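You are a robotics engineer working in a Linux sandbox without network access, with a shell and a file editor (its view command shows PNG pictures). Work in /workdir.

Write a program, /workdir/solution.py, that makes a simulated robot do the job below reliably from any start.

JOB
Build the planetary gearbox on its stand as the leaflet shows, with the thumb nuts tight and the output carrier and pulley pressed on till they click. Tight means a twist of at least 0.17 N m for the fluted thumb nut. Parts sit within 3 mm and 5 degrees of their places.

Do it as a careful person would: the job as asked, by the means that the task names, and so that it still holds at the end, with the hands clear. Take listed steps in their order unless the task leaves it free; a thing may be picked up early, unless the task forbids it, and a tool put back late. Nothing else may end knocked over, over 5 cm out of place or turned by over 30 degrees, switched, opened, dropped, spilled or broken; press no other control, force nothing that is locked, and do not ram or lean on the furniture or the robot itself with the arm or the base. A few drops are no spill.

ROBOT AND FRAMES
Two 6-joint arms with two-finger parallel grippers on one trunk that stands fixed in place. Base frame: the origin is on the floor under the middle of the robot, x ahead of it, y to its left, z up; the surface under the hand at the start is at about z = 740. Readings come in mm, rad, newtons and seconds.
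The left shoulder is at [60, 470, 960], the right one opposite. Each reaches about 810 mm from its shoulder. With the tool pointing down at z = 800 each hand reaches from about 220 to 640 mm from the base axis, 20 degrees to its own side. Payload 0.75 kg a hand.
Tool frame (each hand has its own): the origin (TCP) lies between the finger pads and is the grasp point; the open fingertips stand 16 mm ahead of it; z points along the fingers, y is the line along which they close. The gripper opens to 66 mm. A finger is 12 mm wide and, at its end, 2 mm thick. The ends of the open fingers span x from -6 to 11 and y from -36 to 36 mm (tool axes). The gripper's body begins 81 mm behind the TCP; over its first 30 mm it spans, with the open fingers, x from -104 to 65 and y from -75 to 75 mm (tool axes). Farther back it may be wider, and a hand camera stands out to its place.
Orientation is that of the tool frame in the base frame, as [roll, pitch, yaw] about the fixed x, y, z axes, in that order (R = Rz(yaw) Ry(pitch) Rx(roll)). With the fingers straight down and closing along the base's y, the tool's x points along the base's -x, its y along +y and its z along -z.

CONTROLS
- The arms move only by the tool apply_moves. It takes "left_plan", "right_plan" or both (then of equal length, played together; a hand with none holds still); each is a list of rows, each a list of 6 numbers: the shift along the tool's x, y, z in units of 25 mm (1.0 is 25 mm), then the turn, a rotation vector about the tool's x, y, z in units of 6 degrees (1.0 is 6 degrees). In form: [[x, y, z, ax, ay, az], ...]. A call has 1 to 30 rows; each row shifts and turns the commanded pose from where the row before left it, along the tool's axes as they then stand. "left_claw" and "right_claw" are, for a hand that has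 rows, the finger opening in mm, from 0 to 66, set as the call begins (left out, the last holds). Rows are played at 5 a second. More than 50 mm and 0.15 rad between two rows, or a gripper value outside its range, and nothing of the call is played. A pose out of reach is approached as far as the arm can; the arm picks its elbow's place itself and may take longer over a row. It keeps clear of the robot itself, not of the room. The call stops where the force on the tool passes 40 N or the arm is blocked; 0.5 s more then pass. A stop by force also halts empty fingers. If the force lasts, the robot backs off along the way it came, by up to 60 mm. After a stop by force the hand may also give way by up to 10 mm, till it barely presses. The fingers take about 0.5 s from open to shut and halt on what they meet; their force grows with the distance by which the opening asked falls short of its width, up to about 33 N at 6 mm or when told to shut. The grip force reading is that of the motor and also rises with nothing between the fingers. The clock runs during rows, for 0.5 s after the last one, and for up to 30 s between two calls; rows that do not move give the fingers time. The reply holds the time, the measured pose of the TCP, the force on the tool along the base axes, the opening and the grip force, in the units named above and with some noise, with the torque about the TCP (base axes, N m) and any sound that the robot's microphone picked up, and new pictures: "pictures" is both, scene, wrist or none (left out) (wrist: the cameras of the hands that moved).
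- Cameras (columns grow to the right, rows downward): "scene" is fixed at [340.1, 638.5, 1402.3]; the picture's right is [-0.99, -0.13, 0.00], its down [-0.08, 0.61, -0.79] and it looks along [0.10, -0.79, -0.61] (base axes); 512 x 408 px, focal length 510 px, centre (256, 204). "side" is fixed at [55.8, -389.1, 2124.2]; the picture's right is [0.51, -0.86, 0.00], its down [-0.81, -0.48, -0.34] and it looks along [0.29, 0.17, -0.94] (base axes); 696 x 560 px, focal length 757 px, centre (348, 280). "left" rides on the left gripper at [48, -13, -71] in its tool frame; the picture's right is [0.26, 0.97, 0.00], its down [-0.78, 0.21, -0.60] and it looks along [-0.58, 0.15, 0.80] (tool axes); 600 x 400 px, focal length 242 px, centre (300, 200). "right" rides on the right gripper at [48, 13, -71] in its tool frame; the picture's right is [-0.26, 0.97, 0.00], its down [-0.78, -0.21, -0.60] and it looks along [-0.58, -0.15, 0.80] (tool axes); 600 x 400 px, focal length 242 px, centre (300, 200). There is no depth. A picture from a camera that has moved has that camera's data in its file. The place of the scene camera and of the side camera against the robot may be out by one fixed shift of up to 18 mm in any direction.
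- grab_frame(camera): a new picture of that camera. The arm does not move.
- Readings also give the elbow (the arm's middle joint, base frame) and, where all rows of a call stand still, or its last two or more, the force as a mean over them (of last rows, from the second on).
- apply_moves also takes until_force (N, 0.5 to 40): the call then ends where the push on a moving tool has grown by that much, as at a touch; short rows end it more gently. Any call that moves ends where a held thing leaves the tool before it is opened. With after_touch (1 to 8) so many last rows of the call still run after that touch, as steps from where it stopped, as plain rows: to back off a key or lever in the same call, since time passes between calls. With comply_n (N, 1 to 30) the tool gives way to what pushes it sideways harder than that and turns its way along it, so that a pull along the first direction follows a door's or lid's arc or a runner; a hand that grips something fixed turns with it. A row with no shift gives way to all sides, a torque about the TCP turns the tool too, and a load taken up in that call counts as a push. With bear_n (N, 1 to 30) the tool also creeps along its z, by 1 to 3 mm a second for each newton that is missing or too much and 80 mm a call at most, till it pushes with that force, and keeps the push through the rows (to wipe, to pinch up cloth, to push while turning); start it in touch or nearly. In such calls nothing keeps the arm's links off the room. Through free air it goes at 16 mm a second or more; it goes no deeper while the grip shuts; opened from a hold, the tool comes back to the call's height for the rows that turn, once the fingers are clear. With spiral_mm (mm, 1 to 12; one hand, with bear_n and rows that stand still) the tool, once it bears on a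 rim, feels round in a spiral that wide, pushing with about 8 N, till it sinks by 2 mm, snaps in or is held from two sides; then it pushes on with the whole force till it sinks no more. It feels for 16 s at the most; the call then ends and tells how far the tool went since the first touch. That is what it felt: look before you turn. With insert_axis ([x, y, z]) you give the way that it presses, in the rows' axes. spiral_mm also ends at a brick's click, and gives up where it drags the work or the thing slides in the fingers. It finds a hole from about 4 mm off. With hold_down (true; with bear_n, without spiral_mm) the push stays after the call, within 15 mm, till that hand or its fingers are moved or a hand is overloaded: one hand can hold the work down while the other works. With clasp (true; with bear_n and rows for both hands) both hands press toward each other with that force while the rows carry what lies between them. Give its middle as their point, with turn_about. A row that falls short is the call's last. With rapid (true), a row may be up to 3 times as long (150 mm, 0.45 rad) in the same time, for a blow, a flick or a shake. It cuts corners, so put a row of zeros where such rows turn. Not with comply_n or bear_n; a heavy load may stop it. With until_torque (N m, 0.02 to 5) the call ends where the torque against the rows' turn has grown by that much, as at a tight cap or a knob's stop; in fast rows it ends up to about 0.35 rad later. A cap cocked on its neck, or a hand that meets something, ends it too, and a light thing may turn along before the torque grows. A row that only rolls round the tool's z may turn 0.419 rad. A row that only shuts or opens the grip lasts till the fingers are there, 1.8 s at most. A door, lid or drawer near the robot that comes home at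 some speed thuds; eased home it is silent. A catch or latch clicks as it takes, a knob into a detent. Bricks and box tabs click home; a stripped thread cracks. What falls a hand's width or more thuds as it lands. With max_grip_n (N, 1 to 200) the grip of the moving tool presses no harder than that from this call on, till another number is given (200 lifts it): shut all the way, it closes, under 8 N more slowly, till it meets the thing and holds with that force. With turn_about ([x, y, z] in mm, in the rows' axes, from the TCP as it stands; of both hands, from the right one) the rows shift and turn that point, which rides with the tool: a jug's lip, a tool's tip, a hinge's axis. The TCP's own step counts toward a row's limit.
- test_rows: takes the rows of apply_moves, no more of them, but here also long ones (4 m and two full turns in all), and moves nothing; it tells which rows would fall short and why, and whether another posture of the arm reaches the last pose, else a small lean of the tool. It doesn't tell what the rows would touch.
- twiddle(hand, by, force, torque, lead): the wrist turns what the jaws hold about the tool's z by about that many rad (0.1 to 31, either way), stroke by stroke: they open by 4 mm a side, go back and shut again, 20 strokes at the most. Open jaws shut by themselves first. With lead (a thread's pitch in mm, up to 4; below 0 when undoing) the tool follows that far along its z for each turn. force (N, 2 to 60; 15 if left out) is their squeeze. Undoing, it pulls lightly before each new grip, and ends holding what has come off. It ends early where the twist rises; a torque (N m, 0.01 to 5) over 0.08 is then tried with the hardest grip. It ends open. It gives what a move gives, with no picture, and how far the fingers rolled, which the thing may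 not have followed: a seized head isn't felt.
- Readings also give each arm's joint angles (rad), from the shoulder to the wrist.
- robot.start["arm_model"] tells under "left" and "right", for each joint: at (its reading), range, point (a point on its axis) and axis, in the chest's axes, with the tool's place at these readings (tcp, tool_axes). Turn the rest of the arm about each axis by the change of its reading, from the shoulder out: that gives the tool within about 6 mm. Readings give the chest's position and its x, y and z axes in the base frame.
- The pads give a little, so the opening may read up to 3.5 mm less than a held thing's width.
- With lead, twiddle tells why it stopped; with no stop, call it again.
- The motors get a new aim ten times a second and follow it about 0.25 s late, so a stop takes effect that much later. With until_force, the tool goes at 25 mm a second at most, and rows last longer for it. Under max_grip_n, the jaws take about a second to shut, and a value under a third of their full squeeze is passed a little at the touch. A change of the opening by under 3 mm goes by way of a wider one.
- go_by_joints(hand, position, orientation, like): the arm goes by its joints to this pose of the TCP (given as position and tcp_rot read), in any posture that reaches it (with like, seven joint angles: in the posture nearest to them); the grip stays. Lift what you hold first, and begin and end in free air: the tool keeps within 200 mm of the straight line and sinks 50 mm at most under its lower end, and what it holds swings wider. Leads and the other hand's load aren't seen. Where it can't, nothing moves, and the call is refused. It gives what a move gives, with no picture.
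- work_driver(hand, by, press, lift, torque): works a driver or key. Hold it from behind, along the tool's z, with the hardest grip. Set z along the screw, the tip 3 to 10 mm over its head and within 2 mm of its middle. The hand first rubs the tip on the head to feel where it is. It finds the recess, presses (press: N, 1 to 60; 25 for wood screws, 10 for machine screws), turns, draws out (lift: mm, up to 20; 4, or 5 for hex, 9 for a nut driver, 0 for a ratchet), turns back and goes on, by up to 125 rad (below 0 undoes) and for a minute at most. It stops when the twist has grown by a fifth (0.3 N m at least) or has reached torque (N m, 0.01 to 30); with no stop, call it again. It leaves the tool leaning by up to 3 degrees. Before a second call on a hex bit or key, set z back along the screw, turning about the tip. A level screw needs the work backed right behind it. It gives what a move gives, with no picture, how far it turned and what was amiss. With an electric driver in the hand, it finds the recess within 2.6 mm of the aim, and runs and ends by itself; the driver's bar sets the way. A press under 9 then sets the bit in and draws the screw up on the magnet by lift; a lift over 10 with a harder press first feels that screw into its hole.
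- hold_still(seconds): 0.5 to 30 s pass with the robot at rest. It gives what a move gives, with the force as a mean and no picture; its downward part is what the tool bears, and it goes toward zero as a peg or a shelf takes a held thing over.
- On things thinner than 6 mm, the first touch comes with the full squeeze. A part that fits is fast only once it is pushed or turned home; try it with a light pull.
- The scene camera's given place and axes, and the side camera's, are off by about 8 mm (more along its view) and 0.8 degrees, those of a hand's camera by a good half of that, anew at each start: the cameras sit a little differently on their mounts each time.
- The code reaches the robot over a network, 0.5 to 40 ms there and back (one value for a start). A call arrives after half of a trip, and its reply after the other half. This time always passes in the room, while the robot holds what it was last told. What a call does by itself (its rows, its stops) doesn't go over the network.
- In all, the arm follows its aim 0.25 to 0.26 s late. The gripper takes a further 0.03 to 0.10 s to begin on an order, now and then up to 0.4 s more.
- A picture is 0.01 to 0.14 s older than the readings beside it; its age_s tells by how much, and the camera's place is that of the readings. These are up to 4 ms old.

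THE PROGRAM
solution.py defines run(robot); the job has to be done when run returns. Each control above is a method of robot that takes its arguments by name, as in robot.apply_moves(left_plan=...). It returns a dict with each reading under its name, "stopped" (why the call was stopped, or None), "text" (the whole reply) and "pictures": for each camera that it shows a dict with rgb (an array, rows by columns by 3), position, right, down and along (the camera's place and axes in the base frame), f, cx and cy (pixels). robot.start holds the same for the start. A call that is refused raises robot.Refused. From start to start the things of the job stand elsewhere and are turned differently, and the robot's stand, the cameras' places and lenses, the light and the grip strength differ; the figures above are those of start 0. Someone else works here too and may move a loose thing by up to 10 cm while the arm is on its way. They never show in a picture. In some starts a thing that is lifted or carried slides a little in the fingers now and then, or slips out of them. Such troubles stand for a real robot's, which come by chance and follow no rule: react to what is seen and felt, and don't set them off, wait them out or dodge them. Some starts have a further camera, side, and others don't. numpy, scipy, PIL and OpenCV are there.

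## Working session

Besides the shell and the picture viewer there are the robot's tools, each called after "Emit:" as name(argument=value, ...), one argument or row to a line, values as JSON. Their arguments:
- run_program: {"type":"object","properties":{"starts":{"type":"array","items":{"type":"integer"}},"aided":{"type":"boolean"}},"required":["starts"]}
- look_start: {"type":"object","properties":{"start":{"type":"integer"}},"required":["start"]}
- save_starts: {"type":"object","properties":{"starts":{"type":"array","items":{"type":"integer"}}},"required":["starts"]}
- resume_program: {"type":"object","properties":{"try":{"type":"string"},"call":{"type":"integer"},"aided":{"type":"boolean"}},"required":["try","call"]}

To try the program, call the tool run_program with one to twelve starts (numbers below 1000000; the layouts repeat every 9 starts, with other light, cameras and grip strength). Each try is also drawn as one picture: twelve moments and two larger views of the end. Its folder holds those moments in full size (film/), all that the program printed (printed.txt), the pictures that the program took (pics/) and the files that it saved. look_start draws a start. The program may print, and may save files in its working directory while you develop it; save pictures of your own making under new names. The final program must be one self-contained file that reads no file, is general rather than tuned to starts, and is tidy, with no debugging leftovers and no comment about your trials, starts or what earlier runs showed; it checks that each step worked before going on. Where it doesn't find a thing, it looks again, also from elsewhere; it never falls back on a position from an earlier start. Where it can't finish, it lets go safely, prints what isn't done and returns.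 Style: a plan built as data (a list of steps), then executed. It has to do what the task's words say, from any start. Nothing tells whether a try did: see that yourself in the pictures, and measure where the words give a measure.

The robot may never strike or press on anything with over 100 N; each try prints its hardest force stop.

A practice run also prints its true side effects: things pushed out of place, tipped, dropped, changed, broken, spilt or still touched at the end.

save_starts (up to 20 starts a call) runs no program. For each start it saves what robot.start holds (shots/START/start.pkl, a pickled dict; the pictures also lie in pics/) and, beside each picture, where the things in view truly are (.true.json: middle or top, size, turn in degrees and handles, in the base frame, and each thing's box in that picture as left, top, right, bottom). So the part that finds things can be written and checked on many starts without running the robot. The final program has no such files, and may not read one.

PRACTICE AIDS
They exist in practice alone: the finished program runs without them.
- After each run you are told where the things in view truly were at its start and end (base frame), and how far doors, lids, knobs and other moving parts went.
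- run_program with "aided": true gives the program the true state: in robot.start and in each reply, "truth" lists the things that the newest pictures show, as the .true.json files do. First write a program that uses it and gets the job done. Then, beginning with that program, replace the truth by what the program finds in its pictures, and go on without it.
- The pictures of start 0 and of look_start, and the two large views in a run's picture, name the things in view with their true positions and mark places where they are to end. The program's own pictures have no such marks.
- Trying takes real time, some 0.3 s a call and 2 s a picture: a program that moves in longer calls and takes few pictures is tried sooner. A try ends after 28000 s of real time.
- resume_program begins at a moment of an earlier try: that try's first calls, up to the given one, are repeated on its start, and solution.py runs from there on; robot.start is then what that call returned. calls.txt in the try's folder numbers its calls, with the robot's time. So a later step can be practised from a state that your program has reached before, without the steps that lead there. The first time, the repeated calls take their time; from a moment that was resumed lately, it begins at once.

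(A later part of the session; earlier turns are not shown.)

Emit:
run_program(
  starts=[105,112,113,114,115,116,117,118,119,120,121,122],
)

```text
start 105: the program ran to its end; ended at 2747 s after 1703 calls; force stops 0; side effects: none; picture: runs/042_start105/film.png
truly, at the start (base frame, mm): sun gear middle [507.0, -106.0, 749.0], turned -104.0 degrees; bare stepper motor middle [463.0, 24.0, 771.0], turned -116.0 degrees; ring gear housing middle [689.0, 139.0, 751.0], turned -103.0 degrees; pinned planet carrier middle [455.0, 138.0, 755.0], turned -66.0 degrees; bearing bridge middle [675.0, -137.0, 758.0], turned -114.0 degrees; sealed bearing middle [704.0, -294.0, 744.0], turned -60.0 degrees; spacer collar middle [497.0, -250.0, 744.0], turned -55.0 degrees; planet gear middle [435.0, -223.0, 749.0], turned 85.0 degrees; planet gear middle [481.0, -296.0, 749.0], turned 166.0 degrees; planet gear middle [558.0, -169.0, 749.0], turned 29.0 degrees; planet gear middle [452.0, -134.0, 749.0], turned 103.0 degrees; output carrier middle [585.0, -305.0, 765.0], turned -60.0 degrees; belt pulley middle [408.0, -292.0, 748.0], turned -56.0 degrees; fluted thumb nut middle [758.0, -291.0, 748.0], turned -109.0 degrees; fluted thumb nut middle [671.0, -362.0, 748.0], turned -84.0 degrees; fluted thumb nut middle [572.0, -390.0, 748.0], turned -60.0 degrees
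truly, at the end (base frame, mm): sun gear middle [585.0, -39.0, 804.0], turned -123.0 degrees; bare stepper motor middle [585.0, -39.0, 777.0], turned -90.0 degrees; ring gear housing middle [592.0, -40.0, 795.0], turned -90.0 degrees; pinned planet carrier middle [585.0, -39.0, 805.0], turned -90.0 degrees; bearing bridge middle [597.0, -40.0, 823.0], turned -90.0 degrees; sealed bearing middle [585.0, -40.0, 839.0], turned -23.0 degrees; spacer collar middle [585.0, -40.0, 847.0], turned -58.0 degrees; planet gear middle [585.0, -63.0, 804.0], turned 76.0 degrees; planet gear middle [561.0, -39.0, 804.0], turned -162.0 degrees; planet gear middle [609.0, -40.0, 804.0], turned 44.0 degrees; planet gear middle [585.0, -16.0, 804.0], turned 77.0 degrees; output carrier middle [585.0, -39.0, 839.0], turned 0.0 degrees; belt pulley middle [585.0, -39.0, 860.0], turned -37.0 degrees; fluted thumb nut middle [635.0, -40.0, 839.0], turned -96.0 degrees; fluted thumb nut middle [560.0, 4.0, 839.0], turned -139.0 degrees; fluted thumb nut middle [560.0, -83.0, 839.0], turned -83.0 degrees
ALL DONE

start 112: the program ran to its end; ended at 2605 s after 1619 calls; force stops 0; side effects: none; picture: runs/042_start112/film.png
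truly, at the start (base frame, mm): sun gear middle [505.0, -64.0, 749.0], turned -104.0 degrees; bare stepper motor middle [480.0, 69.0, 771.0], turned -103.0 degrees; ring gear housing middle [659.0, 117.0, 751.0], turned -94.0 degrees; pinned planet carrier middle [430.0, 209.0, 755.0], turned -92.0 degrees; bearing bridge middle [658.0, -197.0, 758.0], turned -96.0 degrees; sealed bearing middle [696.0, -285.0, 744.0], turned -91.0 degrees; spacer collar middle [589.0, -415.0, 744.0], turned -75.0 degrees; planet gear middle [444.0, -208.0, 749.0], turned 103.0 degrees; planet gear middle [483.0, -315.0, 749.0], turned 122.0 degrees; planet gear middle [498.0, -175.0, 749.0], turned 32.0 degrees; planet gear middle [441.0, -128.0, 749.0], turned 100.0 degrees; output carrier middle [585.0, -305.0, 765.0], turned -60.0 degrees; belt pulley middle [418.0, -347.0, 748.0], turned -111.0 degrees; fluted thumb nut middle [715.0, -377.0, 748.0], turned -79.0 degrees; fluted thumb nut middle [598.0, -468.0, 748.0], turned -84.0 degrees; fluted thumb nut middle [467.0, -428.0, 748.0], turned -69.0 degrees
truly, at the end (base frame, mm): sun gear middle [585.0, -40.0, 804.0], turned -112.0 degrees; bare stepper motor middle [585.0, -40.0, 777.0], turned 180.0 degrees; ring gear housing middle [591.0, -40.0, 795.0], turned -90.0 degrees; pinned planet carrier middle [585.0, -40.0, 805.0], turned -179.0 degrees; bearing bridge middle [597.0, -40.0, 823.0], turned -90.0 degrees; sealed bearing middle [585.0, -40.0, 839.0], turned -82.0 degrees; spacer collar middle [585.0, -40.0, 847.0], turned -57.0 degrees; planet gear middle [586.0, -63.0, 804.0], turned 159.0 degrees; planet gear middle [561.0, -40.0, 804.0], turned -170.0 degrees; planet gear middle [609.0, -39.0, 804.0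], turned 42.0 degrees; planet gear middle [584.0, -16.0, 804.0], turned 103.0 degrees; output carrier middle [585.0, -40.0, 839.0], turned -89.0 degrees; belt pulley middle [585.0, -40.0, 860.0], turned -100.0 degrees; fluted thumb nut middle [635.0, -40.0, 839.0], turned -87.0 degrees; fluted thumb nut middle [560.0, -83.0, 839.0], turned -79.0 degrees; fluted thumb nut middle [560.0, 3.0, 839.0], turned -18.0 degrees
ALL DONE

start 113: the program ran to its end; ended at 3316 s after 1922 calls; force stops 0; side effects: none; picture: runs/042_start113/film.png
truly, at the start (base frame, mm): sun gear middle [501.0, -97.0, 749.0], turned -72.0 degrees; bare stepper motor middle [444.0, 22.0, 771.0], turned -74.0 degrees; ring gear housing middle [654.0, 132.0, 751.0], turned -104.0 degrees; pinned planet carrier middle [519.0, 228.0, 755.0], turned -92.0 degrees; bearing bridge middle [686.0, -220.0, 758.0], turned -100.0 degrees; sealed bearing middle [661.0, -320.0, 744.0], turned -79.0 degrees; spacer collar middle [498.0, -313.0, 744.0], turned -68.0 degrees; planet gear middle [448.0, -152.0, 749.0], turned 94.0 degrees; planet gear middle [504.0, -259.0, 749.0], turned 102.0 degrees; planet gear middle [504.0, -160.0, 749.0], turned 55.0 degrees; planet gear middle [587.0, -192.0, 749.0], turned 42.0 degrees; output carrier middle [585.0, -305.0, 765.0], turned -60.0 degrees; belt pulley middle [446.0, -273.0, 748.0], turned -55.0 degrees; fluted thumb nut middle [699.0, -382.0, 748.0], turned -63.0 degrees; fluted thumb nut middle [510.0, -397.0, 748.0], turned -126.0 degrees; fluted thumb nut middle [455.0, -382.0, 748.0], turned -51.0 degrees
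truly, at the end (base frame, mm): sun gear middle [585.0, -39.0, 804.0], turned -56.0 degrees; bare stepper motor middle [585.0, -39.0, 777.0], turned -90.0 degrees; ring gear housing middle [592.0, -40.0, 795.0], turned -90.0 degrees; pinned planet carrier middle [585.0, -39.0, 805.0], turned -179.0 degrees; bearing bridge middle [597.0, -40.0, 823.0], turned -90.0 degrees; sealed bearing middle [585.0, -39.0, 839.0], turned -61.0 degrees; spacer collar middle [585.0, -39.0, 847.0], turned -63.0 degrees; planet gear middle [586.0, -63.0, 804.0], turned 135.0 degrees; planet gear middle [561.0, -40.0, 804.0], turned 134.0 degrees; planet gear middle [609.0, -39.0, 804.0], turned 44.0 degrees; planet gear middle [585.0, -16.0, 804.0], turned 45.0 degrees; output carrier middle [585.0, -39.0, 839.0], turned -89.0 degrees; belt pulley middle [585.0, -39.0, 860.0], turned -53.0 degrees; fluted thumb nut middle [635.0, -40.0, 839.0], turned -5.0 degrees; fluted thumb nut middle [560.0, 4.0, 839.0], turned -17.0 degrees; fluted thumb nut middle [560.0, -83.0, 839.0], turned -57.0 degrees
ALL DONE

start 114: the program ran to its end; ended at 2602 s after 1611 calls; force stops 0; side effects: none; picture: runs/042_start114/film.png
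truly, at the start (base frame, mm): sun gear middle [507.0, -106.0, 749.0], turned -104.0 degrees; bare stepper motor middle [463.0, 24.0, 771.0], turned -116.0 degrees; ring gear housing middle [689.0, 139.0, 751.0], turned -103.0 degrees; pinned planet carrier middle [455.0, 138.0, 755.0], turned -66.0 degrees; bearing bridge middle [675.0, -137.0, 758.0], turned -114.0 degrees; sealed bearing middle [703.0, -294.0, 744.0], turned -60.0 degrees; spacer collar middle [497.0, -250.0, 744.0], turned -55.0 degrees; planet gear middle [435.0, -224.0, 749.0], turned 85.0 degrees; planet gear middle [481.0, -296.0, 749.0], turned 166.0 degrees; planet gear middle [558.0, -169.0, 749.0], turned 29.0 degrees; planet gear middle [452.0, -134.0, 749.0], turned 103.0 degrees; output carrier middle [585.0, -305.0, 765.0], turned -60.0 degrees; belt pulley middle [408.0, -292.0, 748.0], turned -56.0 degrees; fluted thumb nut middle [758.0, -291.0, 748.0], turned -109.0 degrees; fluted thumb nut middle [671.0, -362.0, 748.0], turned -84.0 degrees; fluted thumb nut middle [572.0, -390.0, 748.0], turned -60.0 degrees
truly, at the end (base frame, mm): sun gear middle [585.0, -40.0, 804.0], turned -84.0 degrees; bare stepper motor middle [585.0, -40.0, 777.0], turned -90.0 degrees; ring gear housing middle [592.0, -41.0, 795.0], turned -90.0 degrees; pinned planet carrier middle [585.0, -40.0, 805.0], turned -88.0 degrees; bearing bridge middle [597.0, -39.0, 823.0], turned -90.0 degrees; sealed bearing middle [585.0, -39.0, 839.0], turned -36.0 degrees; spacer collar middle [585.0, -39.0, 847.0], turned -51.0 degrees; planet gear middle [586.0, -64.0, 804.0], turned 75.0 degrees; planet gear middle [561.0, -41.0, 804.0], turned -164.0 degrees; planet gear middle [609.0, -39.0, 804.0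], turned 10.0 degrees; planet gear middle [584.0, -16.0, 804.0], turned 74.0 degrees; output carrier middle [585.0, -40.0, 839.0], turned 2.0 degrees; belt pulley middle [585.0, -40.0, 860.0], turned -50.0 degrees; fluted thumb nut middle [635.0, -40.0, 839.0], turned -98.0 degrees; fluted thumb nut middle [560.0, 3.0, 839.0], turned -71.0 degrees; fluted thumb nut middle [560.0, -83.0, 839.0], turned -80.0 degrees
ALL DONE

start 115: the program ran to its end; ended at 624 s after 259 calls; force stops 0; side effects: none; picture: runs/042_start115/film.png
truly, at the start (base frame, mm): sun gear middle [441.0, -136.0, 749.0], turned -93.0 degrees; bare stepper motor middle [411.0, -2.0, 771.0], turned -62.0 degrees; ring gear housing middle [657.0, 91.0, 751.0], turned -85.0 degrees; pinned planet carrier middle [499.0, 187.0, 755.0], turned -101.0 degrees; bearing bridge middle [679.0, -167.0, 758.0], turned -113.0 degrees; sealed bearing middle [708.0, -278.0, 744.0], turned -63.0 degrees; spacer collar middle [599.0, -412.0, 744.0], turned -96.0 degrees; planet gear middle [471.0, -212.0, 749.0], turned 80.0 degrees; planet gear middle [469.0, -284.0, 749.0], turned 158.0 degrees; planet gear middle [482.0, -64.0, 749.0], turned -15.0 degrees; planet gear middle [586.0, -163.0, 749.0], turned 103.0 degrees; output carrier middle [579.0, -299.0, 765.0], turned -88.0 degrees; belt pulley middle [467.0, -370.0, 748.0], turned -109.0 degrees; fluted thumb nut middle [737.0, -401.0, 748.0], turned -117.0 degrees; fluted thumb nut middle [657.0, -384.0, 748.0], turned -110.0 degrees; fluted thumb nut middle [560.0, -394.0, 748.0], turned -100.0 degrees
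truly, at the end (base frame, mm): sun gear middle [441.0, -136.0, 749.0], turned -93.0 degrees; bare stepper motor middle [585.0, -40.0, 777.0], turned -90.0 degrees; ring gear housing middle [783.0, 251.0, 750.0], turned -43.0 degrees; pinned planet carrier middle [499.0, 187.0, 755.0], turned -101.0 degrees; bearing bridge middle [679.0, -167.0, 758.0], turned -113.0 degrees; sealed bearing middle [708.0, -278.0, 744.0], turned -63.0 degrees; spacer collar middle [599.0, -412.0, 744.0], turned -96.0 degrees; planet gear middle [471.0, -212.0, 749.0], turned 80.0 degrees; planet gear middle [469.0, -284.0, 749.0], turned 158.0 degrees; planet gear middle [482.0, -64.0, 749.0], turned -15.0 degrees; planet gear middle [586.0, -163.0, 749.0], turned 103.0 degrees; output carrier middle [579.0, -299.0, 765.0], turned -88.0 degrees; belt pulley middle [467.0, -370.0, 748.0], turned -109.0 degrees; fluted thumb nut middle [737.0, -401.0, 748.0], turned -117.0 degrees; fluted thumb nut middle [657.0, -384.0, 748.0], turned -110.0 degrees; fluted thumb nut middle [560.0, -394.0, 748.0], turned -100.0 degrees
UNFINISHED the ring was not found again within reach

start 116: the program ran to its end; ended at 2333 s after 1532 calls; force stops 0; side effects: none; picture: runs/042_start116/film.png
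truly, at the start (base frame, mm): sun gear middle [466.0, -82.0, 749.0], turned -116.0 degrees; bare stepper motor middle [436.0, 21.0, 771.0], turned -110.0 degrees; ring gear housing middle [630.0, 78.0, 751.0], turned -88.0 degrees; pinned planet carrier middle [561.0, 208.0, 755.0], turned -43.0 degrees; bearing bridge middle [674.0, -162.0, 758.0], turned -100.0 degrees; sealed bearing middle [685.0, -329.0, 744.0], turned -63.0 degrees; spacer collar middle [514.0, -340.0, 744.0], turned -117.0 degrees; planet gear middle [404.0, -187.0, 749.0], turned 40.0 degrees; planet gear middle [441.0, -251.0, 749.0], turned 113.0 degrees; planet gear middle [544.0, -118.0, 749.0], turned 22.0 degrees; planet gear middle [477.0, -153.0, 749.0], turned 88.0 degrees; output carrier middle [597.0, -301.0, 765.0], turned -53.0 degrees; belt pulley middle [416.0, -311.0, 748.0], turned -114.0 degrees; fluted thumb nut middle [700.0, -259.0, 748.0], turned -64.0 degrees; fluted thumb nut middle [743.0, -353.0, 748.0], turned -86.0 degrees; fluted thumb nut middle [475.0, -411.0, 748.0], turned -106.0 degrees
truly, at the end (base frame, mm): bare stepper motor middle [585.0, -40.0, 777.0], turned -90.0 degrees; ring gear housing middle [591.0, -40.0, 795.0], turned -90.0 degrees; pinned planet carrier middle [585.0, -40.0, 805.0], turned -84.0 degrees; bearing bridge middle [597.0, -40.0, 823.0], turned -90.0 degrees; sealed bearing middle [585.0, -40.0, 839.0], turned -53.0 degrees; spacer collar middle [585.0, -40.0, 847.0], turned -118.0 degrees; planet gear middle [587.0, -64.0, 804.0], turned 31.0 degrees; planet gear middle [561.0, -43.0, 804.0], turned 123.0 degrees; planet gear middle [609.0, -38.0, 804.0], turned 35.0 degrees; planet gear middle [583.0, -17.0, 804.0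], turned 67.0 degrees; output carrier middle [585.0, -40.0, 839.0], turned 6.0 degrees; belt pulley middle [585.0, -40.0, 860.0], turned -102.0 degrees; fluted thumb nut middle [635.0, -40.0, 839.0], turned -65.0 degrees; fluted thumb nut middle [560.0, 3.0, 839.0], turned -78.0 degrees; fluted thumb nut middle [560.0, -83.0, 839.0], turned -126.0 degrees; silicone spacer middle [510.0, 355.0, 749.0], turned -90.0 degrees
ALL DONE

start 117: the program ran to its end; ended at 2568 s after 1183 calls; force stops 0; side effects: none; picture: runs/042_start117/film.png
truly, at the start (base frame, mm): sun gear middle [351.0, -125.0, 749.0], turned -113.0 degrees; bare stepper motor middle [408.0, -50.0, 771.0], turned -55.0 degrees; ring gear housing middle [639.0, 43.0, 751.0], turned -88.0 degrees; pinned planet carrier middle [616.0, 197.0, 755.0], turned -69.0 degrees; bearing bridge middle [654.0, -227.0, 758.0], turned -88.0 degrees; sealed bearing middle [575.0, -262.0, 744.0], turned -115.0 degrees; spacer collar middle [474.0, -424.0, 744.0], turned -96.0 degrees; planet gear middle [453.0, -200.0, 749.0], turned 68.0 degrees; planet gear middle [440.0, -275.0, 749.0], turned 150.0 degrees; planet gear middle [450.0, -138.0, 749.0], turned 18.0 degrees; planet gear middle [548.0, -204.0, 749.0], turned 87.0 degrees; output carrier middle [557.0, -354.0, 765.0], turned -91.0 degrees; belt pulley middle [342.0, -339.0, 748.0], turned -108.0 degrees; fluted thumb nut middle [633.0, -425.0, 748.0], turned -78.0 degrees; fluted thumb nut middle [706.0, -447.0, 748.0], turned -114.0 degrees; fluted thumb nut middle [435.0, -505.0, 748.0], turned -64.0 degrees
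truly, at the end (base frame, mm): sun gear middle [535.0, -90.0, 804.0], turned -119.0 degrees; bare stepper motor middle [535.0, -90.0, 777.0], turned -90.0 degrees; ring gear housing middle [542.0, -90.0, 795.0], turned -90.0 degrees; pinned planet carrier middle [535.0, -90.0, 805.0], turned -90.0 degrees; bearing bridge middle [548.0, -90.0, 823.0], turned -90.0 degrees; sealed bearing middle [575.0, -262.0, 744.0], turned -115.0 degrees; spacer collar middle [474.0, -424.0, 744.0], turned -96.0 degrees; planet gear middle [535.0, -114.0, 804.0], turned 104.0 degrees; planet gear middle [511.0, -90.0, 804.0], turned 133.0 degrees; planet gear middle [560.0, -90.0, 804.0], turned 14.0 degrees; planet gear middle [535.0, -66.0, 804.0], turned 105.0 degrees; output carrier middle [535.0, -90.0, 839.0], turned 0.0 degrees; belt pulley middle [342.0, -339.0, 748.0], turned -108.0 degrees; fluted thumb nut middle [585.0, -90.0, 839.0], turned -53.0 degrees; fluted thumb nut middle [938.0, 302.0, 752.0], turned 36.0 degrees; fluted thumb nut middle [435.0, -505.0, 748.0], turned -64.0 degrees
UNFINISHED the nut was not found again within reach

start 118: the program ran to its end; ended at 2294 s after 1522 calls; force stops 0; side effects: none; picture: runs/042_start118/film.png
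truly, at the start (base frame, mm): sun gear middle [466.0, -68.0, 749.0], turned -94.0 degrees; bare stepper motor middle [391.0, 6.0, 771.0], turned -89.0 degrees; ring gear housing middle [695.0, 153.0, 751.0], turned -89.0 degrees; pinned planet carrier middle [466.0, 134.0, 755.0], turned -54.0 degrees; bearing bridge middle [657.0, -191.0, 758.0], turned -79.0 degrees; sealed bearing middle [734.0, -298.0, 744.0], turned -114.0 degrees; spacer collar middle [619.0, -384.0, 744.0], turned -124.0 degrees; planet gear middle [470.0, -130.0, 749.0], turned 84.0 degrees; planet gear middle [384.0, -215.0, 749.0], turned 109.0 degrees; planet gear middle [558.0, -133.0, 749.0], turned 38.0 degrees; planet gear middle [527.0, -227.0, 749.0], turned 108.0 degrees; output carrier middle [633.0, -305.0, 765.0], turned -61.0 degrees; belt pulley middle [495.0, -365.0, 748.0], turned -61.0 degrees; fluted thumb nut middle [747.0, -395.0, 748.0], turned -66.0 degrees; fluted thumb nut middle [628.0, -449.0, 748.0], turned -123.0 degrees; fluted thumb nut middle [443.0, -391.0, 748.0], turned -114.0 degrees
truly, at the end (base frame, mm): sun gear middle [585.0, -40.0, 804.0], turned -96.0 degrees; bare stepper motor middle [585.0, -40.0, 777.0], turned -90.0 degrees; ring gear housing middle [592.0, -40.0, 795.0], turned -91.0 degrees; pinned planet carrier middle [585.0, -40.0, 805.0], turned -92.0 degrees; bearing bridge middle [597.0, -39.0, 823.0], turned -90.0 degrees; sealed bearing middle [585.0, -39.0, 839.0], turned -81.0 degrees; spacer collar middle [585.0, -40.0, 847.0], turned -112.0 degrees; planet gear middle [585.0, -16.0, 804.0], turned 77.0 degrees; planet gear middle [561.0, -39.0, 804.0], turned 106.0 degrees; planet gear middle [609.0, -40.0, 804.0],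 turned 15.0 degrees; planet gear middle [584.0, -64.0, 804.0], turned 75.0 degrees; output carrier middle [585.0, -40.0, 839.0], turned -2.0 degrees; belt pulley middle [585.0, -40.0, 860.0], turned -47.0 degrees; fluted thumb nut middle [560.0, 4.0, 839.0], turned -49.0 degrees; fluted thumb nut middle [560.0, -83.0, 839.0], turned -127.0 degrees; fluted thumb nut middle [635.0, -40.0, 839.0], turned -104.0 degrees
ALL DONE

start 119: the program ran to its end; ended at 2574 s after 1620 calls; force stops 0; side effects: none; picture: runs/042_start119/film.png
truly, at the start (base frame, mm): sun gear middle [438.0, -141.0, 749.0], turned -70.0 degrees; bare stepper motor middle [526.0, 107.0, 771.0], turned -113.0 degrees; ring gear housing middle [655.0, 83.0, 751.0], turned -95.0 degrees; pinned planet carrier middle [429.0, 160.0, 755.0], turned -75.0 degrees; bearing bridge middle [688.0, -173.0, 758.0], turned -95.0 degrees; sealed bearing middle [684.0, -326.0, 744.0], turned -104.0 degrees; spacer collar middle [614.0, -384.0, 744.0], turned -105.0 degrees; planet gear middle [397.0, -201.0, 749.0], turned 76.0 degrees; planet gear middle [502.0, -222.0, 749.0], turned 137.0 degrees; planet gear middle [492.0, -123.0, 749.0], turned 47.0 degrees; planet gear middle [603.0, -184.0, 749.0], turned 72.0 degrees; output carrier middle [595.0, -302.0, 765.0], turned -56.0 degrees; belt pulley middle [430.0, -365.0, 748.0], turned -122.0 degrees; fluted thumb nut middle [718.0, -396.0, 748.0], turned -96.0 degrees; fluted thumb nut middle [616.0, -469.0, 748.0], turned -59.0 degrees; fluted thumb nut middle [565.0, -412.0, 748.0], turned -119.0 degrees
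truly, at the end (base frame, mm): sun gear middle [585.0, -40.0, 804.0], turned -94.0 degrees; bare stepper motor middle [585.0, -40.0, 777.0], turned -89.0 degrees; ring gear housing middle [591.0, -40.0, 795.0], turned -90.0 degrees; pinned planet carrier middle [585.0, -40.0, 805.0], turned -92.0 degrees; bearing bridge middle [597.0, -40.0, 823.0], turned -90.0 degrees; sealed bearing middle [584.0, -40.0, 839.0], turned -81.0 degrees; spacer collar middle [585.0, -40.0, 847.0], turned -88.0 degrees; planet gear middle [561.0, -39.0, 804.0], turned 77.0 degrees; planet gear middle [584.0, -64.0, 804.0], turned 74.0 degrees; planet gear middle [609.0, -41.0, 804.0], turned 14.0 degrees; planet gear middle [585.0, -16.0, 804.0], turned 46.0 degrees; output carrier middle [585.0, -40.0, 839.0], turned -2.0 degrees; belt pulley middle [585.0, -40.0, 860.0], turned -107.0 degrees; fluted thumb nut middle [560.0, 3.0, 839.0], turned -84.0 degrees; fluted thumb nut middle [560.0, -83.0, 839.0], turned -29.0 degrees; fluted thumb nut middle [635.0, -40.0, 839.0], turned -108.0 degrees
ALL DONE

start 120: the program ran to its end; ended at 2359 s after 1533 calls; force stops 0; side effects: none; picture: runs/042_start120/film.png
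truly, at the start (base frame, mm): sun gear middle [505.0, -155.0, 749.0], turned -81.0 degrees; bare stepper motor middle [487.0, 75.0, 771.0], turned -92.0 degrees; ring gear housing middle [680.0, 121.0, 751.0], turned -76.0 degrees; pinned planet carrier middle [424.0, 165.0, 755.0], turned -106.0 degrees; bearing bridge middle [684.0, -98.0, 758.0], turned -108.0 degrees; sealed bearing middle [703.0, -248.0, 744.0], turned -57.0 degrees; spacer collar middle [600.0, -416.0, 744.0], turned -52.0 degrees; planet gear middle [383.0, -115.0, 749.0], turned 40.0 degrees; planet gear middle [379.0, -266.0, 749.0], turned 111.0 degrees; planet gear middle [468.0, -73.0, 749.0], turned -7.0 degrees; planet gear middle [473.0, -205.0, 749.0], turned 101.0 degrees; output carrier middle [590.0, -305.0, 765.0], turned -68.0 degrees; belt pulley middle [437.0, -263.0, 748.0], turned -107.0 degrees; fluted thumb nut middle [674.0, -320.0, 748.0], turned -79.0 degrees; fluted thumb nut middle [723.0, -402.0, 748.0], turned -67.0 degrees; fluted thumb nut middle [533.0, -434.0, 748.0], turned -119.0 degrees
truly, at the end (base frame, mm): sun gear middle [585.0, -40.0, 804.0], turned -86.0 degrees; bare stepper motor middle [585.0, -40.0, 777.0], turned -90.0 degrees; ring gear housing middle [592.0, -40.0, 795.0], turned -90.0 degrees; pinned planet carrier middle [585.0, -40.0, 805.0], turned -180.0 degrees; bearing bridge middle [597.0, -40.0, 823.0], turned -90.0 degrees; sealed bearing middle [585.0, -40.0, 839.0], turned -37.0 degrees; spacer collar middle [585.0, -40.0, 847.0], turned -33.0 degrees; planet gear middle [585.0, -63.0, 804.0], turned 73.0 degrees; planet gear middle [561.0, -40.0, 804.0], turned 134.0 degrees; planet gear middle [609.0, -40.0, 804.0],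 turned -48.0 degrees; planet gear middle [585.0, -16.0, 804.0], turned 74.0 degrees; output carrier middle [585.0, -40.0, 839.0], turned -90.0 degrees; belt pulley middle [585.0, -40.0, 860.0], turned -114.0 degrees; fluted thumb nut middle [635.0, -40.0, 839.0], turned -112.0 degrees; fluted thumb nut middle [560.0, 4.0, 839.0], turned -56.0 degrees; fluted thumb nut middle [560.0, -83.0, 839.0], turned -125.0 degrees
ALL DONE

start 121: the program ran to its end; ended at 2392 s after 1559 calls; force stops 0; side effects: none; picture: runs/042_start121/film.png
truly, at the start (base frame, mm): sun gear middle [505.0, -64.0, 749.0], turned -104.0 degrees; bare stepper motor middle [480.0, 69.0, 771.0], turned -103.0 degrees; ring gear housing middle [659.0, 117.0, 751.0], turned -94.0 degrees; pinned planet carrier middle [430.0, 209.0, 755.0], turned -92.0 degrees; bearing bridge middle [658.0, -197.0, 758.0], turned -96.0 degrees; sealed bearing middle [696.0, -285.0, 744.0], turned -91.0 degrees; spacer collar middle [589.0, -415.0, 744.0], turned -75.0 degrees; planet gear middle [444.0, -208.0, 749.0], turned 103.0 degrees; planet gear middle [483.0, -315.0, 749.0], turned 122.0 degrees; planet gear middle [498.0, -175.0, 749.0], turned 32.0 degrees; planet gear middle [441.0, -128.0, 749.0], turned 100.0 degrees; output carrier middle [585.0, -305.0, 765.0], turned -60.0 degrees; belt pulley middle [418.0, -347.0, 748.0], turned -111.0 degrees; fluted thumb nut middle [715.0, -377.0, 748.0], turned -79.0 degrees; fluted thumb nut middle [598.0, -468.0, 748.0], turned -84.0 degrees; fluted thumb nut middle [467.0, -428.0, 748.0], turned -69.0 degrees
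truly, at the end (base frame, mm): sun gear middle [586.0, -40.0, 804.0], turned -124.0 degrees; bare stepper motor middle [585.0, -40.0, 777.0], turned 180.0 degrees; ring gear housing middle [592.0, -40.0, 795.0], turned -91.0 degrees; pinned planet carrier middle [586.0, -40.0, 805.0], turned -91.0 degrees; bearing bridge middle [598.0, -40.0, 823.0], turned -90.0 degrees; sealed bearing middle [586.0, -40.0, 839.0], turned -68.0 degrees; spacer collar middle [586.0, -40.0, 847.0], turned -62.0 degrees; planet gear middle [585.0, -64.0, 804.0], turned 134.0 degrees; planet gear middle [562.0, -39.0, 804.0], turned 133.0 degrees; planet gear middle [610.0, -40.0, 804.0], turned 47.0 degrees; planet gear middle [586.0, -16.0, 804.0], turned 76.0 degrees; output carrier middle [586.0, -40.0, 839.0], turned -1.0 degrees; belt pulley middle [586.0, -40.0, 860.0], turned -132.0 degrees; fluted thumb nut middle [635.0, -40.0, 839.0], turned -95.0 degrees; fluted thumb nut middle [560.0, -83.0, 839.0], turned -81.0 degrees; fluted thumb nut middle [560.0, 3.0, 839.0], turned 4.0 degrees
ALL DONE

start 122: the program ran to its end; ended at 2787 s after 1730 calls; force stops 0; side effects: none; picture: runs/042_start122/film.png
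truly, at the start (base frame, mm): sun gear middle [501.0, -97.0, 749.0], turned -72.0 degrees; bare stepper motor middle [444.0, 21.0, 771.0], turned -74.0 degrees; ring gear housing middle [654.0, 131.0, 751.0], turned -105.0 degrees; pinned planet carrier middle [519.0, 227.0, 755.0], turned -92.0 degrees; bearing bridge middle [686.0, -221.0, 758.0], turned -100.0 degrees; sealed bearing middle [661.0, -320.0, 744.0], turned -79.0 degrees; spacer collar middle [498.0, -313.0, 744.0], turned -68.0 degrees; planet gear middle [448.0, -152.0, 749.0], turned 94.0 degrees; planet gear middle [504.0, -259.0, 749.0], turned 102.0 degrees; planet gear middle [504.0, -160.0, 749.0], turned 55.0 degrees; planet gear middle [587.0, -192.0, 749.0], turned 42.0 degrees; output carrier middle [585.0, -305.0, 765.0], turned -60.0 degrees; belt pulley middle [446.0, -273.0, 748.0], turned -55.0 degrees; fluted thumb nut middle [699.0, -382.0, 748.0], turned -63.0 degrees; fluted thumb nut middle [510.0, -397.0, 748.0], turned -126.0 degrees; fluted thumb nut middle [455.0, -382.0, 748.0], turned -51.0 degrees
truly, at the end (base frame, mm): sun gear middle [585.0, -39.0, 804.0], turned -58.0 degrees; bare stepper motor middle [585.0, -40.0, 777.0], turned -90.0 degrees; ring gear housing middle [592.0, -40.0, 795.0], turned -90.0 degrees; pinned planet carrier middle [585.0, -39.0, 805.0], turned -179.0 degrees; bearing bridge middle [597.0, -40.0, 823.0], turned -90.0 degrees; sealed bearing middle [585.0, -40.0, 839.0], turned -60.0 degrees; spacer collar middle [585.0, -40.0, 847.0], turned -55.0 degrees; planet gear middle [585.0, -16.0, 804.0], turned 75.0 degrees; planet gear middle [562.0, -40.0, 804.0], turned 134.0 degrees; planet gear middle [586.0, -63.0, 804.0], turned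 44.0 degrees; planet gear middle [609.0, -39.0, 804.0], turned 43.0 degrees; output carrier middle [585.0, -39.0, 839.0], turned -89.0 degrees; belt pulley middle [585.0, -39.0, 860.0], turned -56.0 degrees; fluted thumb nut middle [635.0, -40.0, 839.0], turned -5.0 degrees; fluted thumb nut middle [560.0, 3.0, 839.0], turned -163.0 degrees; fluted thumb nut middle [560.0, -83.0, 839.0], turned 19.0 degrees
ALL DONE
```

```bash
cd /workdir; grep -v " look " runs/042_start115/notes.txt | sed -n '17,90p' | cut -c1-170
```

```text
[28] found bearing 713.2 -276.2 740.0 -6.6 0.66
[42] found nut 663.5 -382.0 740.0 22.4 0.69
[42] MARK survey
[42] PICK motor right 88.8 46.1 roll -0.0 4.8 21.8 10.4
[60]  held True off -176.2 34.8 18.0 | -0.1 1.3 28.5 F 2.2 2.5 -5.0 push -4.2 gap 4.6 
[61] MARK motor0_picked
[61] TURN 10.6 60.7 46.3
[63]  held True off 1.9 -4.8 108.6 | -1.0 0.3 -0.0 F -4.3 -3.0 -2.2 push -2.7 gap 4.6 
[63] TURN 10.6 60.7 46.5
[65]  held True off -2.0 4.7 79.7 | -0.3 -0.1 0.3 F 0.8 0.1 -1.2 push -1.2 gap 4.6 
[67]  held True off 0.5 -2.0 17.8 | -0.3 -0.1 0.2 F 0.5 0.4 -1.8 push -1.8 gap 4.6 
[71]  held True off 0.6 -0.2 12.5 | -0.0 0.3 0.1 F -2.3 -1.7 -1.9 push -2.5 gap 4.6 
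[79] off 0.5 0.8 8.4 | 0.3 -0.1 -0.0 F -5.7 -5.3 5.5 push 3.6 gap 4.6 
[80] off -0.8 -0.6 4.3 | -0.1 0.3 0.0 F -2.6 -1.0 -0.4 push -0.9 gap 4.6 stuck
[82] off 0.5 0.4 0.9 | 0.0 0.1 -0.3 F -4.4 -4.7 5.7 push 3.9 gap 4.6 
[86] near motor True off 0.1 0.1 1.1 | -0.2 0.2 -0.1
[89] PLACED motor True off 0.3 0.2 1.1 | 0.2 -0.0 -0.1 
[89] MARK motor0_fit
[89] POOR 0.7 12.1 8.0
[89] PICK ring left -15.1 38.1 roll -0.1 9.4 26.4 12.1
[101]  held True off 66.1 130.7 -15.2 | 0.2 -0.4 6.3 F 5.1 -3.2 -2.5 push -1.0 gap 8.6 
[102] PUT DOWN 6.9 650.0 100.0 tilt 0.0 0.0 -6.9 37.6 1
[104]  held True off 59.8 137.7 111.4 | -0.2 -0.4 14.7 F 3.6 -2.1 -1.4 push -1.1 gap 8.6 
[106]  held True off 59.1 135.3 -13.3 | 0.3 0.0 14.4 F -1.6 1.5 0.5 push -0.2 gap 8.6 
[115] forget ring 651.3 98.6 739.4
[119] VIEW left 596 228 905 -67 46
[121] VIEW left 671 90 905 -24 46
[123] VIEW left 511 93 905 3 46
[126] VIEW right 674 -95 905 52 46
[126] FAR ring 651 99 score 0.79/0.66 at 646 98 750 tilt 0
[130] VIEW left 639 131 783 -67 46
[134] VIEW left 666 95 811 -24 46
[138] VIEW left 619 100 783 3 46
[139] CLOSE ring score 0.81/0.65 at 646 98 750 tilt 0
[139] ENTER ring score 0.00/0.00 at 646 98 750 tilt 0
[139] PICK ring left 6.0 50.0 roll 0.0 9.4 26.4 8.1
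[157] shifted? 0.33 1.62 0.68 -3.0 0.9 0.5 -0.5 -0.8 -4.9
[157]  held True off 56.9 137.9 -14.0 | -0.2 -0.8 11.1 F 3.3 -2.9 -3.0 push -1.8 gap 9.2 
[158] MISHAP it has slipped out of the fingers
[158] MARK ring0_mishap0
[158] LOST at 643.3 102.8 894.8
[158] forget ring 643.3 102.8 894.8
[162] VIEW left 651 83 905 -67 46
[164] VIEW left 588 232 905 -67 46
[166] VIEW left 503 97 905 3 46
[169] VIEW right 668 -91 905 53 46
[169] FAR ring 643 103 score -2.57/0.17 at 637 98 903 tilt 178
[257] Unfinished the ring was not found again within reach
```

```bash
cd /workdir && grep -n -E "MISHAP|LOST|HEARD|PICK nut|TIGHT" runs/042_start117/notes.txt | cut -c1-170 | head -30; for s in 105 112 113 114 116 118 119 120 121 122; do echo "== $s"; grep -E "MISHAP|LOST|TIGHT" runs/042_start$s/notes.txt | cut -c1-120; done | head -80
```

```text
139:[201] HEARD thud
140:[201] MISHAP it has slipped out of the fingers
142:[201] LOST at 351.0 -120.0 893.8
302:[482] HEARD snap
336:[543] PICK nut right 32.8 38.0 roll 0.0 23.0 40.0 12.7
379:[796] TIGHT 0.25 -0.08 peaks 0.06 0.06 0.27 0.25
381:[798] PICK nut right -43.7 42.0 roll 0.0 23.0 40.0 13.8
413:[867] MISHAP it has come off its stud
475:[938] MISHAP no hand can take it where it lies
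569:[1045] MISHAP no hand can take it where it lies
== 105
[413] MISHAP it was not where it had been seen
[967] TIGHT 0.26 0.57 peaks 0.05 0.04 0.26 0.25 0.33
[1230] TIGHT 0.28 -0.34 peaks 0.05 0.08 0.29 0.28
[1443] TIGHT 0.27 0.23 peaks 0.08 0.27 0.29
[1513] MISHAP it did not stay where it was put
== 112
[180] MISHAP it was not where it had been seen
[344] MISHAP it did not stay where it was put
[997] TIGHT 0.27 -0.19 peaks 0.06 0.06 0.27 0.28
[1253] TIGHT 0.26 -0.16 peaks 0.09 0.07 0.26 0.29
[1456] TIGHT 0.26 -0.00 peaks 0.06 0.27 0.26
== 113
[154] MISHAP it has slipped out of the fingers
[154] LOST at 590.3 109.6 769.5
[334] MISHAP it was not where it had been seen
[1137] TIGHT 0.23 0.15 peaks 0.04 0.05 0.15 0.23 0.23 0.20 0.23 0.28
[1155] MISHAP it has slipped out of the fingers
[1155] LOST at 521.3 -381.5 903.7
[1552] TIGHT 0.26 -0.00 peaks 0.08 0.07 0.26 0.26
[1765] TIGHT 0.25 -0.09 peaks 0.05 0.25 0.27
== 114
[957] TIGHT 0.29 -0.28 peaks 0.04 0.04 0.24 0.29 0.32
[1216] TIGHT 0.25 -0.37 peaks 0.04 0.08 0.25 0.33
[1448] TIGHT 0.27 -0.03 peaks 0.07 0.27 0.29
== 116
[838] TIGHT 0.25 0.05 peaks 0.02 0.04 0.28 0.25
[1117] TIGHT 0.25 -0.15 peaks 0.04 0.05 0.05 0.30 0.25
[1324] TIGHT 0.25 0.15 peaks 0.06 0.25 0.27
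== 118
[891] TIGHT 0.27 -0.35 peaks 0.07 0.10 0.27 0.28
[1147] TIGHT 0.26 -0.17 peaks 0.04 0.05 0.26 0.31
[1355] TIGHT 0.27 0.23 peaks 0.06 0.27 0.27
== 119
[963] TIGHT 0.27 0.71 peaks 0.03 0.27 0.32
[1221] TIGHT 0.27 -0.18 peaks 0.08 0.07 0.29 0.27
[1458] TIGHT 0.26 0.31 peaks 0.05 0.07 0.31 0.26
== 120
[926] TIGHT 0.28 0.03 peaks 0.05 0.06 0.31 0.28
[1184] TIGHT 0.27 -0.21 peaks 0.05 0.05 0.27 0.30
[1371] TIGHT 0.25 0.26 peaks 0.25 0.26
== 121
[124] MISHAP it was not where it had been seen
[916] TIGHT 0.34 0.06 peaks 0.07 0.07 0.05 0.06 0.34 0.38
[1188] TIGHT 0.29 -0.23 peaks 0.06 0.05 0.06 0.31 0.29
[1400] TIGHT 0.25 0.11 peaks 0.06 0.25 0.27
== 122
[290] MISHAP it was not where it had been seen
[1094] TIGHT 0.21 -0.29 peaks 0.04 0.04 0.17 0.21 0.21 0.21 0.26 0.21
[1341] TIGHT 0.26 -0.17 peaks 0.09 0.07 0.26 0.29
[1567] TIGHT 0.28 0.04 peaks 0.04 0.23 0.28 0.29
```

```bash
cd /workdir && sed -n '379,480p' runs/042_start117/notes.txt | grep -v -E " look | VIEW " | cut -c1-170; sed -n '404,413p' runs/042_start117/notes.txt | cut -c1-200; ls runs/042_start117 | head -30
```

```text
[796] TIGHT 0.25 -0.08 peaks 0.06 0.06 0.27 0.25
[798] MARK nut0_tighten
[798] PICK nut right -43.7 42.0 roll 0.0 23.0 40.0 13.8
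[799] STOP right None ['t 4 at its end (1 is at the shoulder); short by 15.0 mm and 0.087 rad)'] 0.28 0.77 1.04 2.34 0.02 0.93
[800] STOP right None ['nt 4 at its end (1 is at the shoulder); short by 7.0 mm and 0.052 rad)'] 0.28 0.76 1.04 2.37 0.00 0.90
[812]  held True off 201.0 -396.3 -65.0 | 0.4 -0.5 20.6 F 4.1 0.9 -2.1 push -0.8 gap 22.8 
[813] MARK nut1_picked
[813] TURN 11.1 25.6 42.0
[815]  held True off 3.4 -0.0 87.2 | 0.5 -2.4 -0.5 F 2.8 3.6 -0.7 push -0.6 gap 22.8 
[815] TURN 12.1 25.7 41.9
[817]  held True off 4.5 0.3 19.0 | 0.2 0.1 0.1 F -0.9 -0.8 0.7 push 0.7 gap 22.8 
[819]  held True off 0.8 -0.9 14.3 | -0.1 0.0 -0.1 F 2.5 2.6 -1.1 push -0.6 gap 22.8 
[825]  held True off -0.8 -0.2 13.0 | 0.3 0.1 0.3 F 0.3 0.6 -1.7 push -1.6 gap 22.8 
[831] off 0.6 0.8 8.5 | 0.1 -0.4 0.1 F -2.5 -3.0 6.9 push 6.0 gap 22.8 
[832] off -0.8 0.2 8.0 | -0.2 -0.0 -0.0 F -0.5 -0.5 0.5 push 0.5 gap 22.8 stuck
[837] near nut True off -0.3 -0.0 5.9 | 0.3 0.6 -0.5
[840] PLACED nut True off -0.3 0.1 5.3 | 0.3 0.3 -0.5 
[840] MARK nut1_fit
[840] SWING right 42.0 36.8 -27.7
[867] MISHAP it has come off its stud
[867] MARK nut1_off0
[869] forget nut 507.8 -40.5 837.6
[873] STOP left None ["an't take that pose from this posture; short by 19.0 mm and 0.052 rad)"] -0.67 -0.01 2.17 1.28 -0.02 1.63
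[883] FAR nut 534 -83 score 0.44/0.51 at 530 -132 766 tilt 107
[895] CLOSE nut score 0.52/0.40 at 530 -131 761 tilt 136
[904] FAR nut 740 -213 score 0.72/0.63 at 745 -251 756 tilt 105
[916] CLOSE nut score 0.65/0.55 at 746 -251 756 tilt 108
[921] STOP right None ["can't take that pose from this posture; short by 11.0 mm and 0.07 rad)"] 0.46 0.66 1.16 1.30 -0.02 2.12
[925] FAR nut 773 -128 score 0.69/0.57 at 748 -143 754 tilt 114
[938] CLOSE nut score 0.65/0.52 at 746 -149 757 tilt 119
[938] ENTER nut score 0.00/0.00 at 745 -251 757 tilt 109
[938] POOR -inf -inf 8.2
[938] MISHAP no hand can take it where it lies
[938] MARK nut1_mishap0
[938] forget nut 751.0 -244.6 759.1
[840] look right sta:0.77/0.8 bri:0.71/0.9 rin:0.71/0.7 out:0.72/0.7 car:0.74/0.8 pla:0.66/0.4 pla:0.74/1.6 pla:0.54/1.2 nut:0.76/0.9 bea:0.66/0.4 nut:0.78/0.9 jit 0.1 0.1 -0.1
[840] PLACED nut True off -0.3 0.1 5.3 | 0.3 0.3 -0.5 
[840] MARK nut1_fit
[840] SWING right 42.0 36.8 -27.7
[842] look right sta:0.77/0.6 bri:0.61/0.6 rin:0.71/0.7 out:0.77/0.7 pla:0.79/0.7 pla:0.80/0.3 nut:0.71/1.2 nut:0.76/0.6 bea:0.68/0.5 jit -0.0 -0.1 0.0
[844] look right sta:0.78/0.8 bri:0.72/1.1 rin:0.69/0.7 out:0.76/0.3 pla:0.78/0.7 pla:0.73/0.3 nut:0.75/0.7 nut:0.76/0.6 bea:0.76/0.5 jit -0.1 -0.1 0.1
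[847] look right sta:0.78/0.8 bri:0.70/0.9 rin:0.68/0.5 out:0.74/0.6 pla:0.79/0.3 nut:0.73/1.2 nut:0.75/0.2 bea:0.76/0.7 jit -0.1 -0.0 0.1
[866] look right sta:0.72/0.9 bri:0.72/0.6 rin:0.68/1.0 out:0.75/0.6 pla:0.77/0.4 pla:0.72/0.7 nut:0.26/3.1 bea:0.73/0.7 jit -0.2 -0.0 -0.1
[867] look right sta:0.73/0.8 bri:0.72/0.7 rin:0.69/0.9 out:0.74/0.4 pla:0.76/0.3 pla:0.68/0.6 nut:0.24/3.1 bea:0.73/0.7 jit -0.2 -0.0 -0.1
[867] MISHAP it has come off its stud
calls.txt
film
film.png
log.pkl
notes.txt
pics
printed.txt
solution.py
state_bridge0_fit.pkl
state_bridge0_picked.pkl
state_carrier0_fit.pkl
state_carrier0_picked.pkl
state_motor0_fit.pkl
state_motor0_picked.pkl
state_nut0_fit.pkl
state_nut0_picked.pkl
state_nut0_tighten.pkl
state_nut1_fit.pkl
state_nut1_mishap0.pkl
state_nut1_mishap1.pkl
state_nut1_off0.pkl
state_nut1_picked.pkl
state_output0_fit.pkl
state_output0_picked.pkl
state_planet0_fit.pkl
state_planet0_picked.pkl
state_planet1_fit.pkl
state_planet1_picked.pkl
state_planet2_fit.pkl
state_planet2_picked.pkl
```

```bash
cd /workdir && ls runs/042_start117/pics | grep -E "_(83[7-9]|84[0-9]|86[0-9]|87[0-9])_|^(83[7-9]|84[0-9]|86[0-9])" | head -20; sed -n '838,870p' runs/042_start117/calls.txt | cut -c1-160; cat x/dev_head.py | head -80
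```

```text
862_right.json
862_right.png
865_right.json
865_right.png
869_right.json
869_right.png
838 1304.4 s apply_moves
839 1305.7 s apply_moves
840 1306.8 s apply_moves
841 1310.2 s apply_moves
842 1311.2 s apply_moves
843 1313.3 s apply_moves
844 1314.2 s apply_moves
845 1315.7 s apply_moves
846 1316.6 s apply_moves
847 1317.6 s apply_moves
848 1319.1 s apply_moves
849 1320.9 s apply_moves
850 1321.8 s apply_moves
851 1322.8 s apply_moves
852 1324.7 s apply_moves
853 1325.7 s apply_moves
854 1326.6 s apply_moves
855 1327.6 s apply_moves
856 1329.7 s apply_moves
857 1331.7 s apply_moves
858 1333.8 s apply_moves
859 1334.8 s apply_moves
860 1336.8 s apply_moves
861 1338.5 s apply_moves
862 1340.5 s apply_moves
863 1342.4 s apply_moves
864 1344.4 s apply_moves
865 1345.7 s apply_moves
866 1346.7 s apply_moves
867 1348.0 s apply_moves
868 1349.7 s apply_moves
869 1350.7 s apply_moves
870 1355.2 s apply_moves
import pickle, base64
NAMES={"bare stepper motor":'motor',"ring gear housing":'ring',"pinned planet carrier":'carrier',"sun gear":'sun',"planet gear":'planet',"output carrier":'output',"bearing bridge":'bridge',"fluted thumb nut":'nut',"sealed bearing":'bearing',"spacer collar":'collar',"belt pulley":'pulley'}
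def F(v,n=1): return ' '.join(f'{x:.{n}f}' for x in np.ravel(v))
NOTES=[];REC=[]
def say(*a): NOTES.append(f'[{REC[0].n if REC else 0}] '+' '.join(str(x) for x in a))
class Rec:
    def __init__(s,r): s.r=r;s.start=r.start;s.n=0;s.log=[];s.Refused=r.Refused;REC[:]=[s]
    def __getattr__(s,k):
        f=getattr(s.r,k)
        def g(**kw):
            o=f(**kw);s.n+=1;s.log.append((k,kw,{a:({c:{x:y for x,y in p.items() if x!='rgb'} for c,p in b.items()} if a=='pictures' else b) for a,b in o.items()}));return o
        return g
def get_state(job):
    m=job.map
    return dict(cov=m.cov,arms=[{k:v for k,v in a.__dict__.items() if k not in('robot','reply')} for a in job.arms],
        things=[(t.kind,t.pose,t.slot,t.holder and t.holder.side,{k:v for k,v in t.__dict__.items() if k not in('kind','shape','slot','pose','holder')}) for t in m.things],
        n=REC[0].n,clutter=cv2.imencode('.png',(job.clutter+1).astype('u1'))[1].tobytes(),last=job.last_seen,jitter=m.jitter,step=getattr(job,'step',0),more={k:getattr(job,k) for k in('fallen','width','direct','turn','kind','number') if hasattr(job,k)})
def set_state(job,st):
    for a,d in zip(job.arms,st['arms']): a.__dict__.update(d)
    for k,T,slot,h,d in st['things']:
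        t=Thing(k,T,slot);t.__dict__.update(d);t.holder=h and job.arms[h=='right'];job.map.things.append(t)
    job.map.cov=st['cov'];job.map.jitter=st['jitter'];job.last_seen=st['last'];job.step=st['step'];job.wanted=list(COUNTS)
    job.clutter=cv2.imdecode(np.frombuffer(st['clutter'],'u1'),0).astype('i1')-1
    job.clutter=np.pad(job.clutter,((Terrain.SIZE[0]-len(job.clutter),0),(0,0)),constant_values=-1)
    job.__dict__.update(st.get('more',{}))
    if REC: REC[0].n=st['n']
    job.part=next((t for t in job.map.things if t.holder),None)
    if job.part: job.arm=job.part.holder
    for a in job.arms: a.sounds=[]
def mark(job,name):
    st=get_state(job);st['cov']=st['cov'].astype('f8');pickle.dump(st,open(f'state_{name}.pkl','wb'));say('MARK',name)
def truth(arm,thing):
    for t in sorted(arm.reply.get('truth',[]),key=lambda t:norm(np.array(t['centre'])-thing.place)):
        if NAMES.get(t['name'])==thing.kind: return f"truth {t['centre']} yaw {t['yaw']} tilt {t.get('tilt')}"
    return ''
def dev_run(robot,make,main):
    robot=Rec(robot);job=make(robot)
    try:
        if STATE: set_state(job,pickle.loads(base64.b64decode(STATE)))
        main(job)
    except Exception:
        import traceback;say(traceback.format_exc()[-900:]);print('CRASH')
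    finally:
        open('notes.txt','w').write('\n'.join(NOTES)+'\n')
        pickle.dump(robot.log,open('log.pkl','wb'))

def _where(self):
    t=self.part;seat=self.seat();a=t.holder
    v=to_twist(inv(seat)@(a.tool()@from_twist(self.map.jitter)@t.pose if a else t.pose));v[:3]=seat[:3,:3]@v[:3];v[3:]=seat[:3,:3]@v[3:]
    return 'off '+F(v[:3])+' | '+F(deg(v[3:]))+(' F '+F(a.force)+' push '+F(a.push())+' gap '+F(a.gap) if a else '')
Builder.where=_where
def steps(job,skip=lambda s:False,until=None):
    if not STATE: job.step=0
    try:
        for n,s in list(enumerate(PLAN))[job.step:]:
            job.step=n
            if skip(s): continue
            if until and until(s): return
            getattr(job,s[0])(*s[1:]);job.step=n+1;mark(job,s[0] if len(s)==1 else f'{s[1]}{(s+(0,))[2]}_{s[0]}')
        print('ALL DONE')
    except Unfinished as e: say('Unfinished',e);print('UNFINISHED',e)
    job.withdraw()
def run(robot): dev_run(robot,Builder,main)
def _told(self,kind,g):
    if g.pose is None: return 'none'
    sh=SHAPES[kind];c=carry(g.pose,[0,0,sh.top/2]);st=self.stand.place;c0=c-st+np.array([535,-90,740] if st[0]<560 else [585,-40,740])
    ts=[t for k,kw,o in REC[0].log[-40:] for t in o.get('truth',[]) if NAMES.get(t['name'])==kind] if REC else []
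    t=min(ts[::-1],key=lambda t:round(norm(np.array(t['centre'])-c0)/8),default=None)
    return f"score {g.score:.2f}/{g.share:.2f} at {F(c0,0)} tilt {deg(tilt_of(g.pose)):.0f}"+(f" truth {F(t['centre'],0)} tilt {t.get('tilt')}" if t else '')
Scout.told=_told
```

```bash
cd /workdir && ls runs/042_start117/pics | grep -E "^8[3-7][0-9]_.*png" | tr '\n' ' '; cat > /tmp/a.py <<'EOF'
import pickle,numpy as np
L=pickle.load(open('runs/042_start117/log.pkl','rb'))
for i in range(843,868):
    k,kw,o=L[i]
    print(i+1,len(kw.get('right_plan',[])),kw.get('right_claw'),np.round(o['right_position'],1),'F',o['right_contact_force'],'gap',o['right_finger_gap'],o['right_gripper_force'],o.get('heard') or '',o['stopped'] or '')
EOF
./py /tmp/a.py
```

```text
833_right.png 859_right.png 862_right.png 865_right.png 869_right.png 872_right.png 874_right.png 876_right.png 844 2 None [506.5 -49.9 876.5] F [-1.1, -0.9, 0.6] gap 35.7 0.0  
845 2 None [502.5 -50.6 872.9] F [3.6, 4.0, -1.9] gap 35.7 0.1  
846 2 None [504.7 -48.8 857.1] F [1.2, 0.3, 1.9] gap 35.7 0.0  
847 2 None [504.7 -48.9 856.8] F [-0.3, 1.3, 0.7] gap 35.7 0.0  
848 2 None [504.7 -51.7 852.2] F [-0.4, 0.7, 1.5] gap 35.7 0.1  
849 4 30.0 [505.1 -55.2 854.4] F [2.9, 3.7, -1.7] gap 29.8 0.0  
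850 2 None [503.6 -53.4 853.3] F [2.5, 3.2, -1.7] gap 29.8 0.0  
851 2 None [504.6 -54.9 853.2] F [0.2, 0.2, -2.1] gap 29.8 0.0  
852 6 20.0 [507.7 -48.7 855.3] F [-1.5, -2.1, 4.0] gap 23.0 15.5  
853 2 None [507.6 -48.8 855.2] F [2.0, 1.9, 6.7] gap 23.0 15.5  
854 2 None [507.1 -49.2 855.2] F [2.5, 1.5, 10.1] gap 23.0 16.4  
855 2 None [506.8 -49.3 855.1] F [4.2, 2.8, 11.6] gap 23.0 15.9  
856 6 30.0 [504.8 -53.8 853.1] F [1.5, 3.9, -1.2] gap 29.9 0.1  
857 6 20.0 [504.6 -48.2 850. ] F [-1.9, -3.4, 0.6] gap 20.1 0.0  
858 6 30.0 [505.9 -54.3 854.9] F [2.6, 2.2, -0.9] gap 29.9 0.1  
859 2 None [505.6 -54.1 854.2] F [2.4, 3.3, -1.3] gap 29.9 0.2  
860 6 20.0 [503.5 -48.2 848.4] F [-2.4, -2.8, 0.3] gap 20.1 0.0  
861 6 30.0 [505.  -54.5 853.1] F [2.8, 3.3, -1.0] gap 29.9 0.1  
862 6 20.0 [502.5 -47.5 849.7] F [-2.5, -3.9, 1.3] gap 20.1 0.0  
863 6 30.0 [503.8 -53.7 853.4] F [2.7, 2.6, -1.3] gap 29.9 0.0  
864 6 20.0 [503.8 -48.3 849.1] F [-1.5, -3.8, -0.6] gap 20.1 0.1  
865 3 30.0 [503.9 -47.7 849.5] F [-0.9, -1.7, 0.0] gap 29.9 0.2  
866 2 None [503.9 -47.7 849.4] F [-2.1, -1.9, 0.8] gap 29.9 0.0  
867 2 None [503.9 -47.7 849.4] F [-1.1, -2.5, -0.3] gap 29.9 0.0  
868 4 None [503.  -47.3 873.7] F [1.4, 2.0, -1.0] gap 29.9 0.2  
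```

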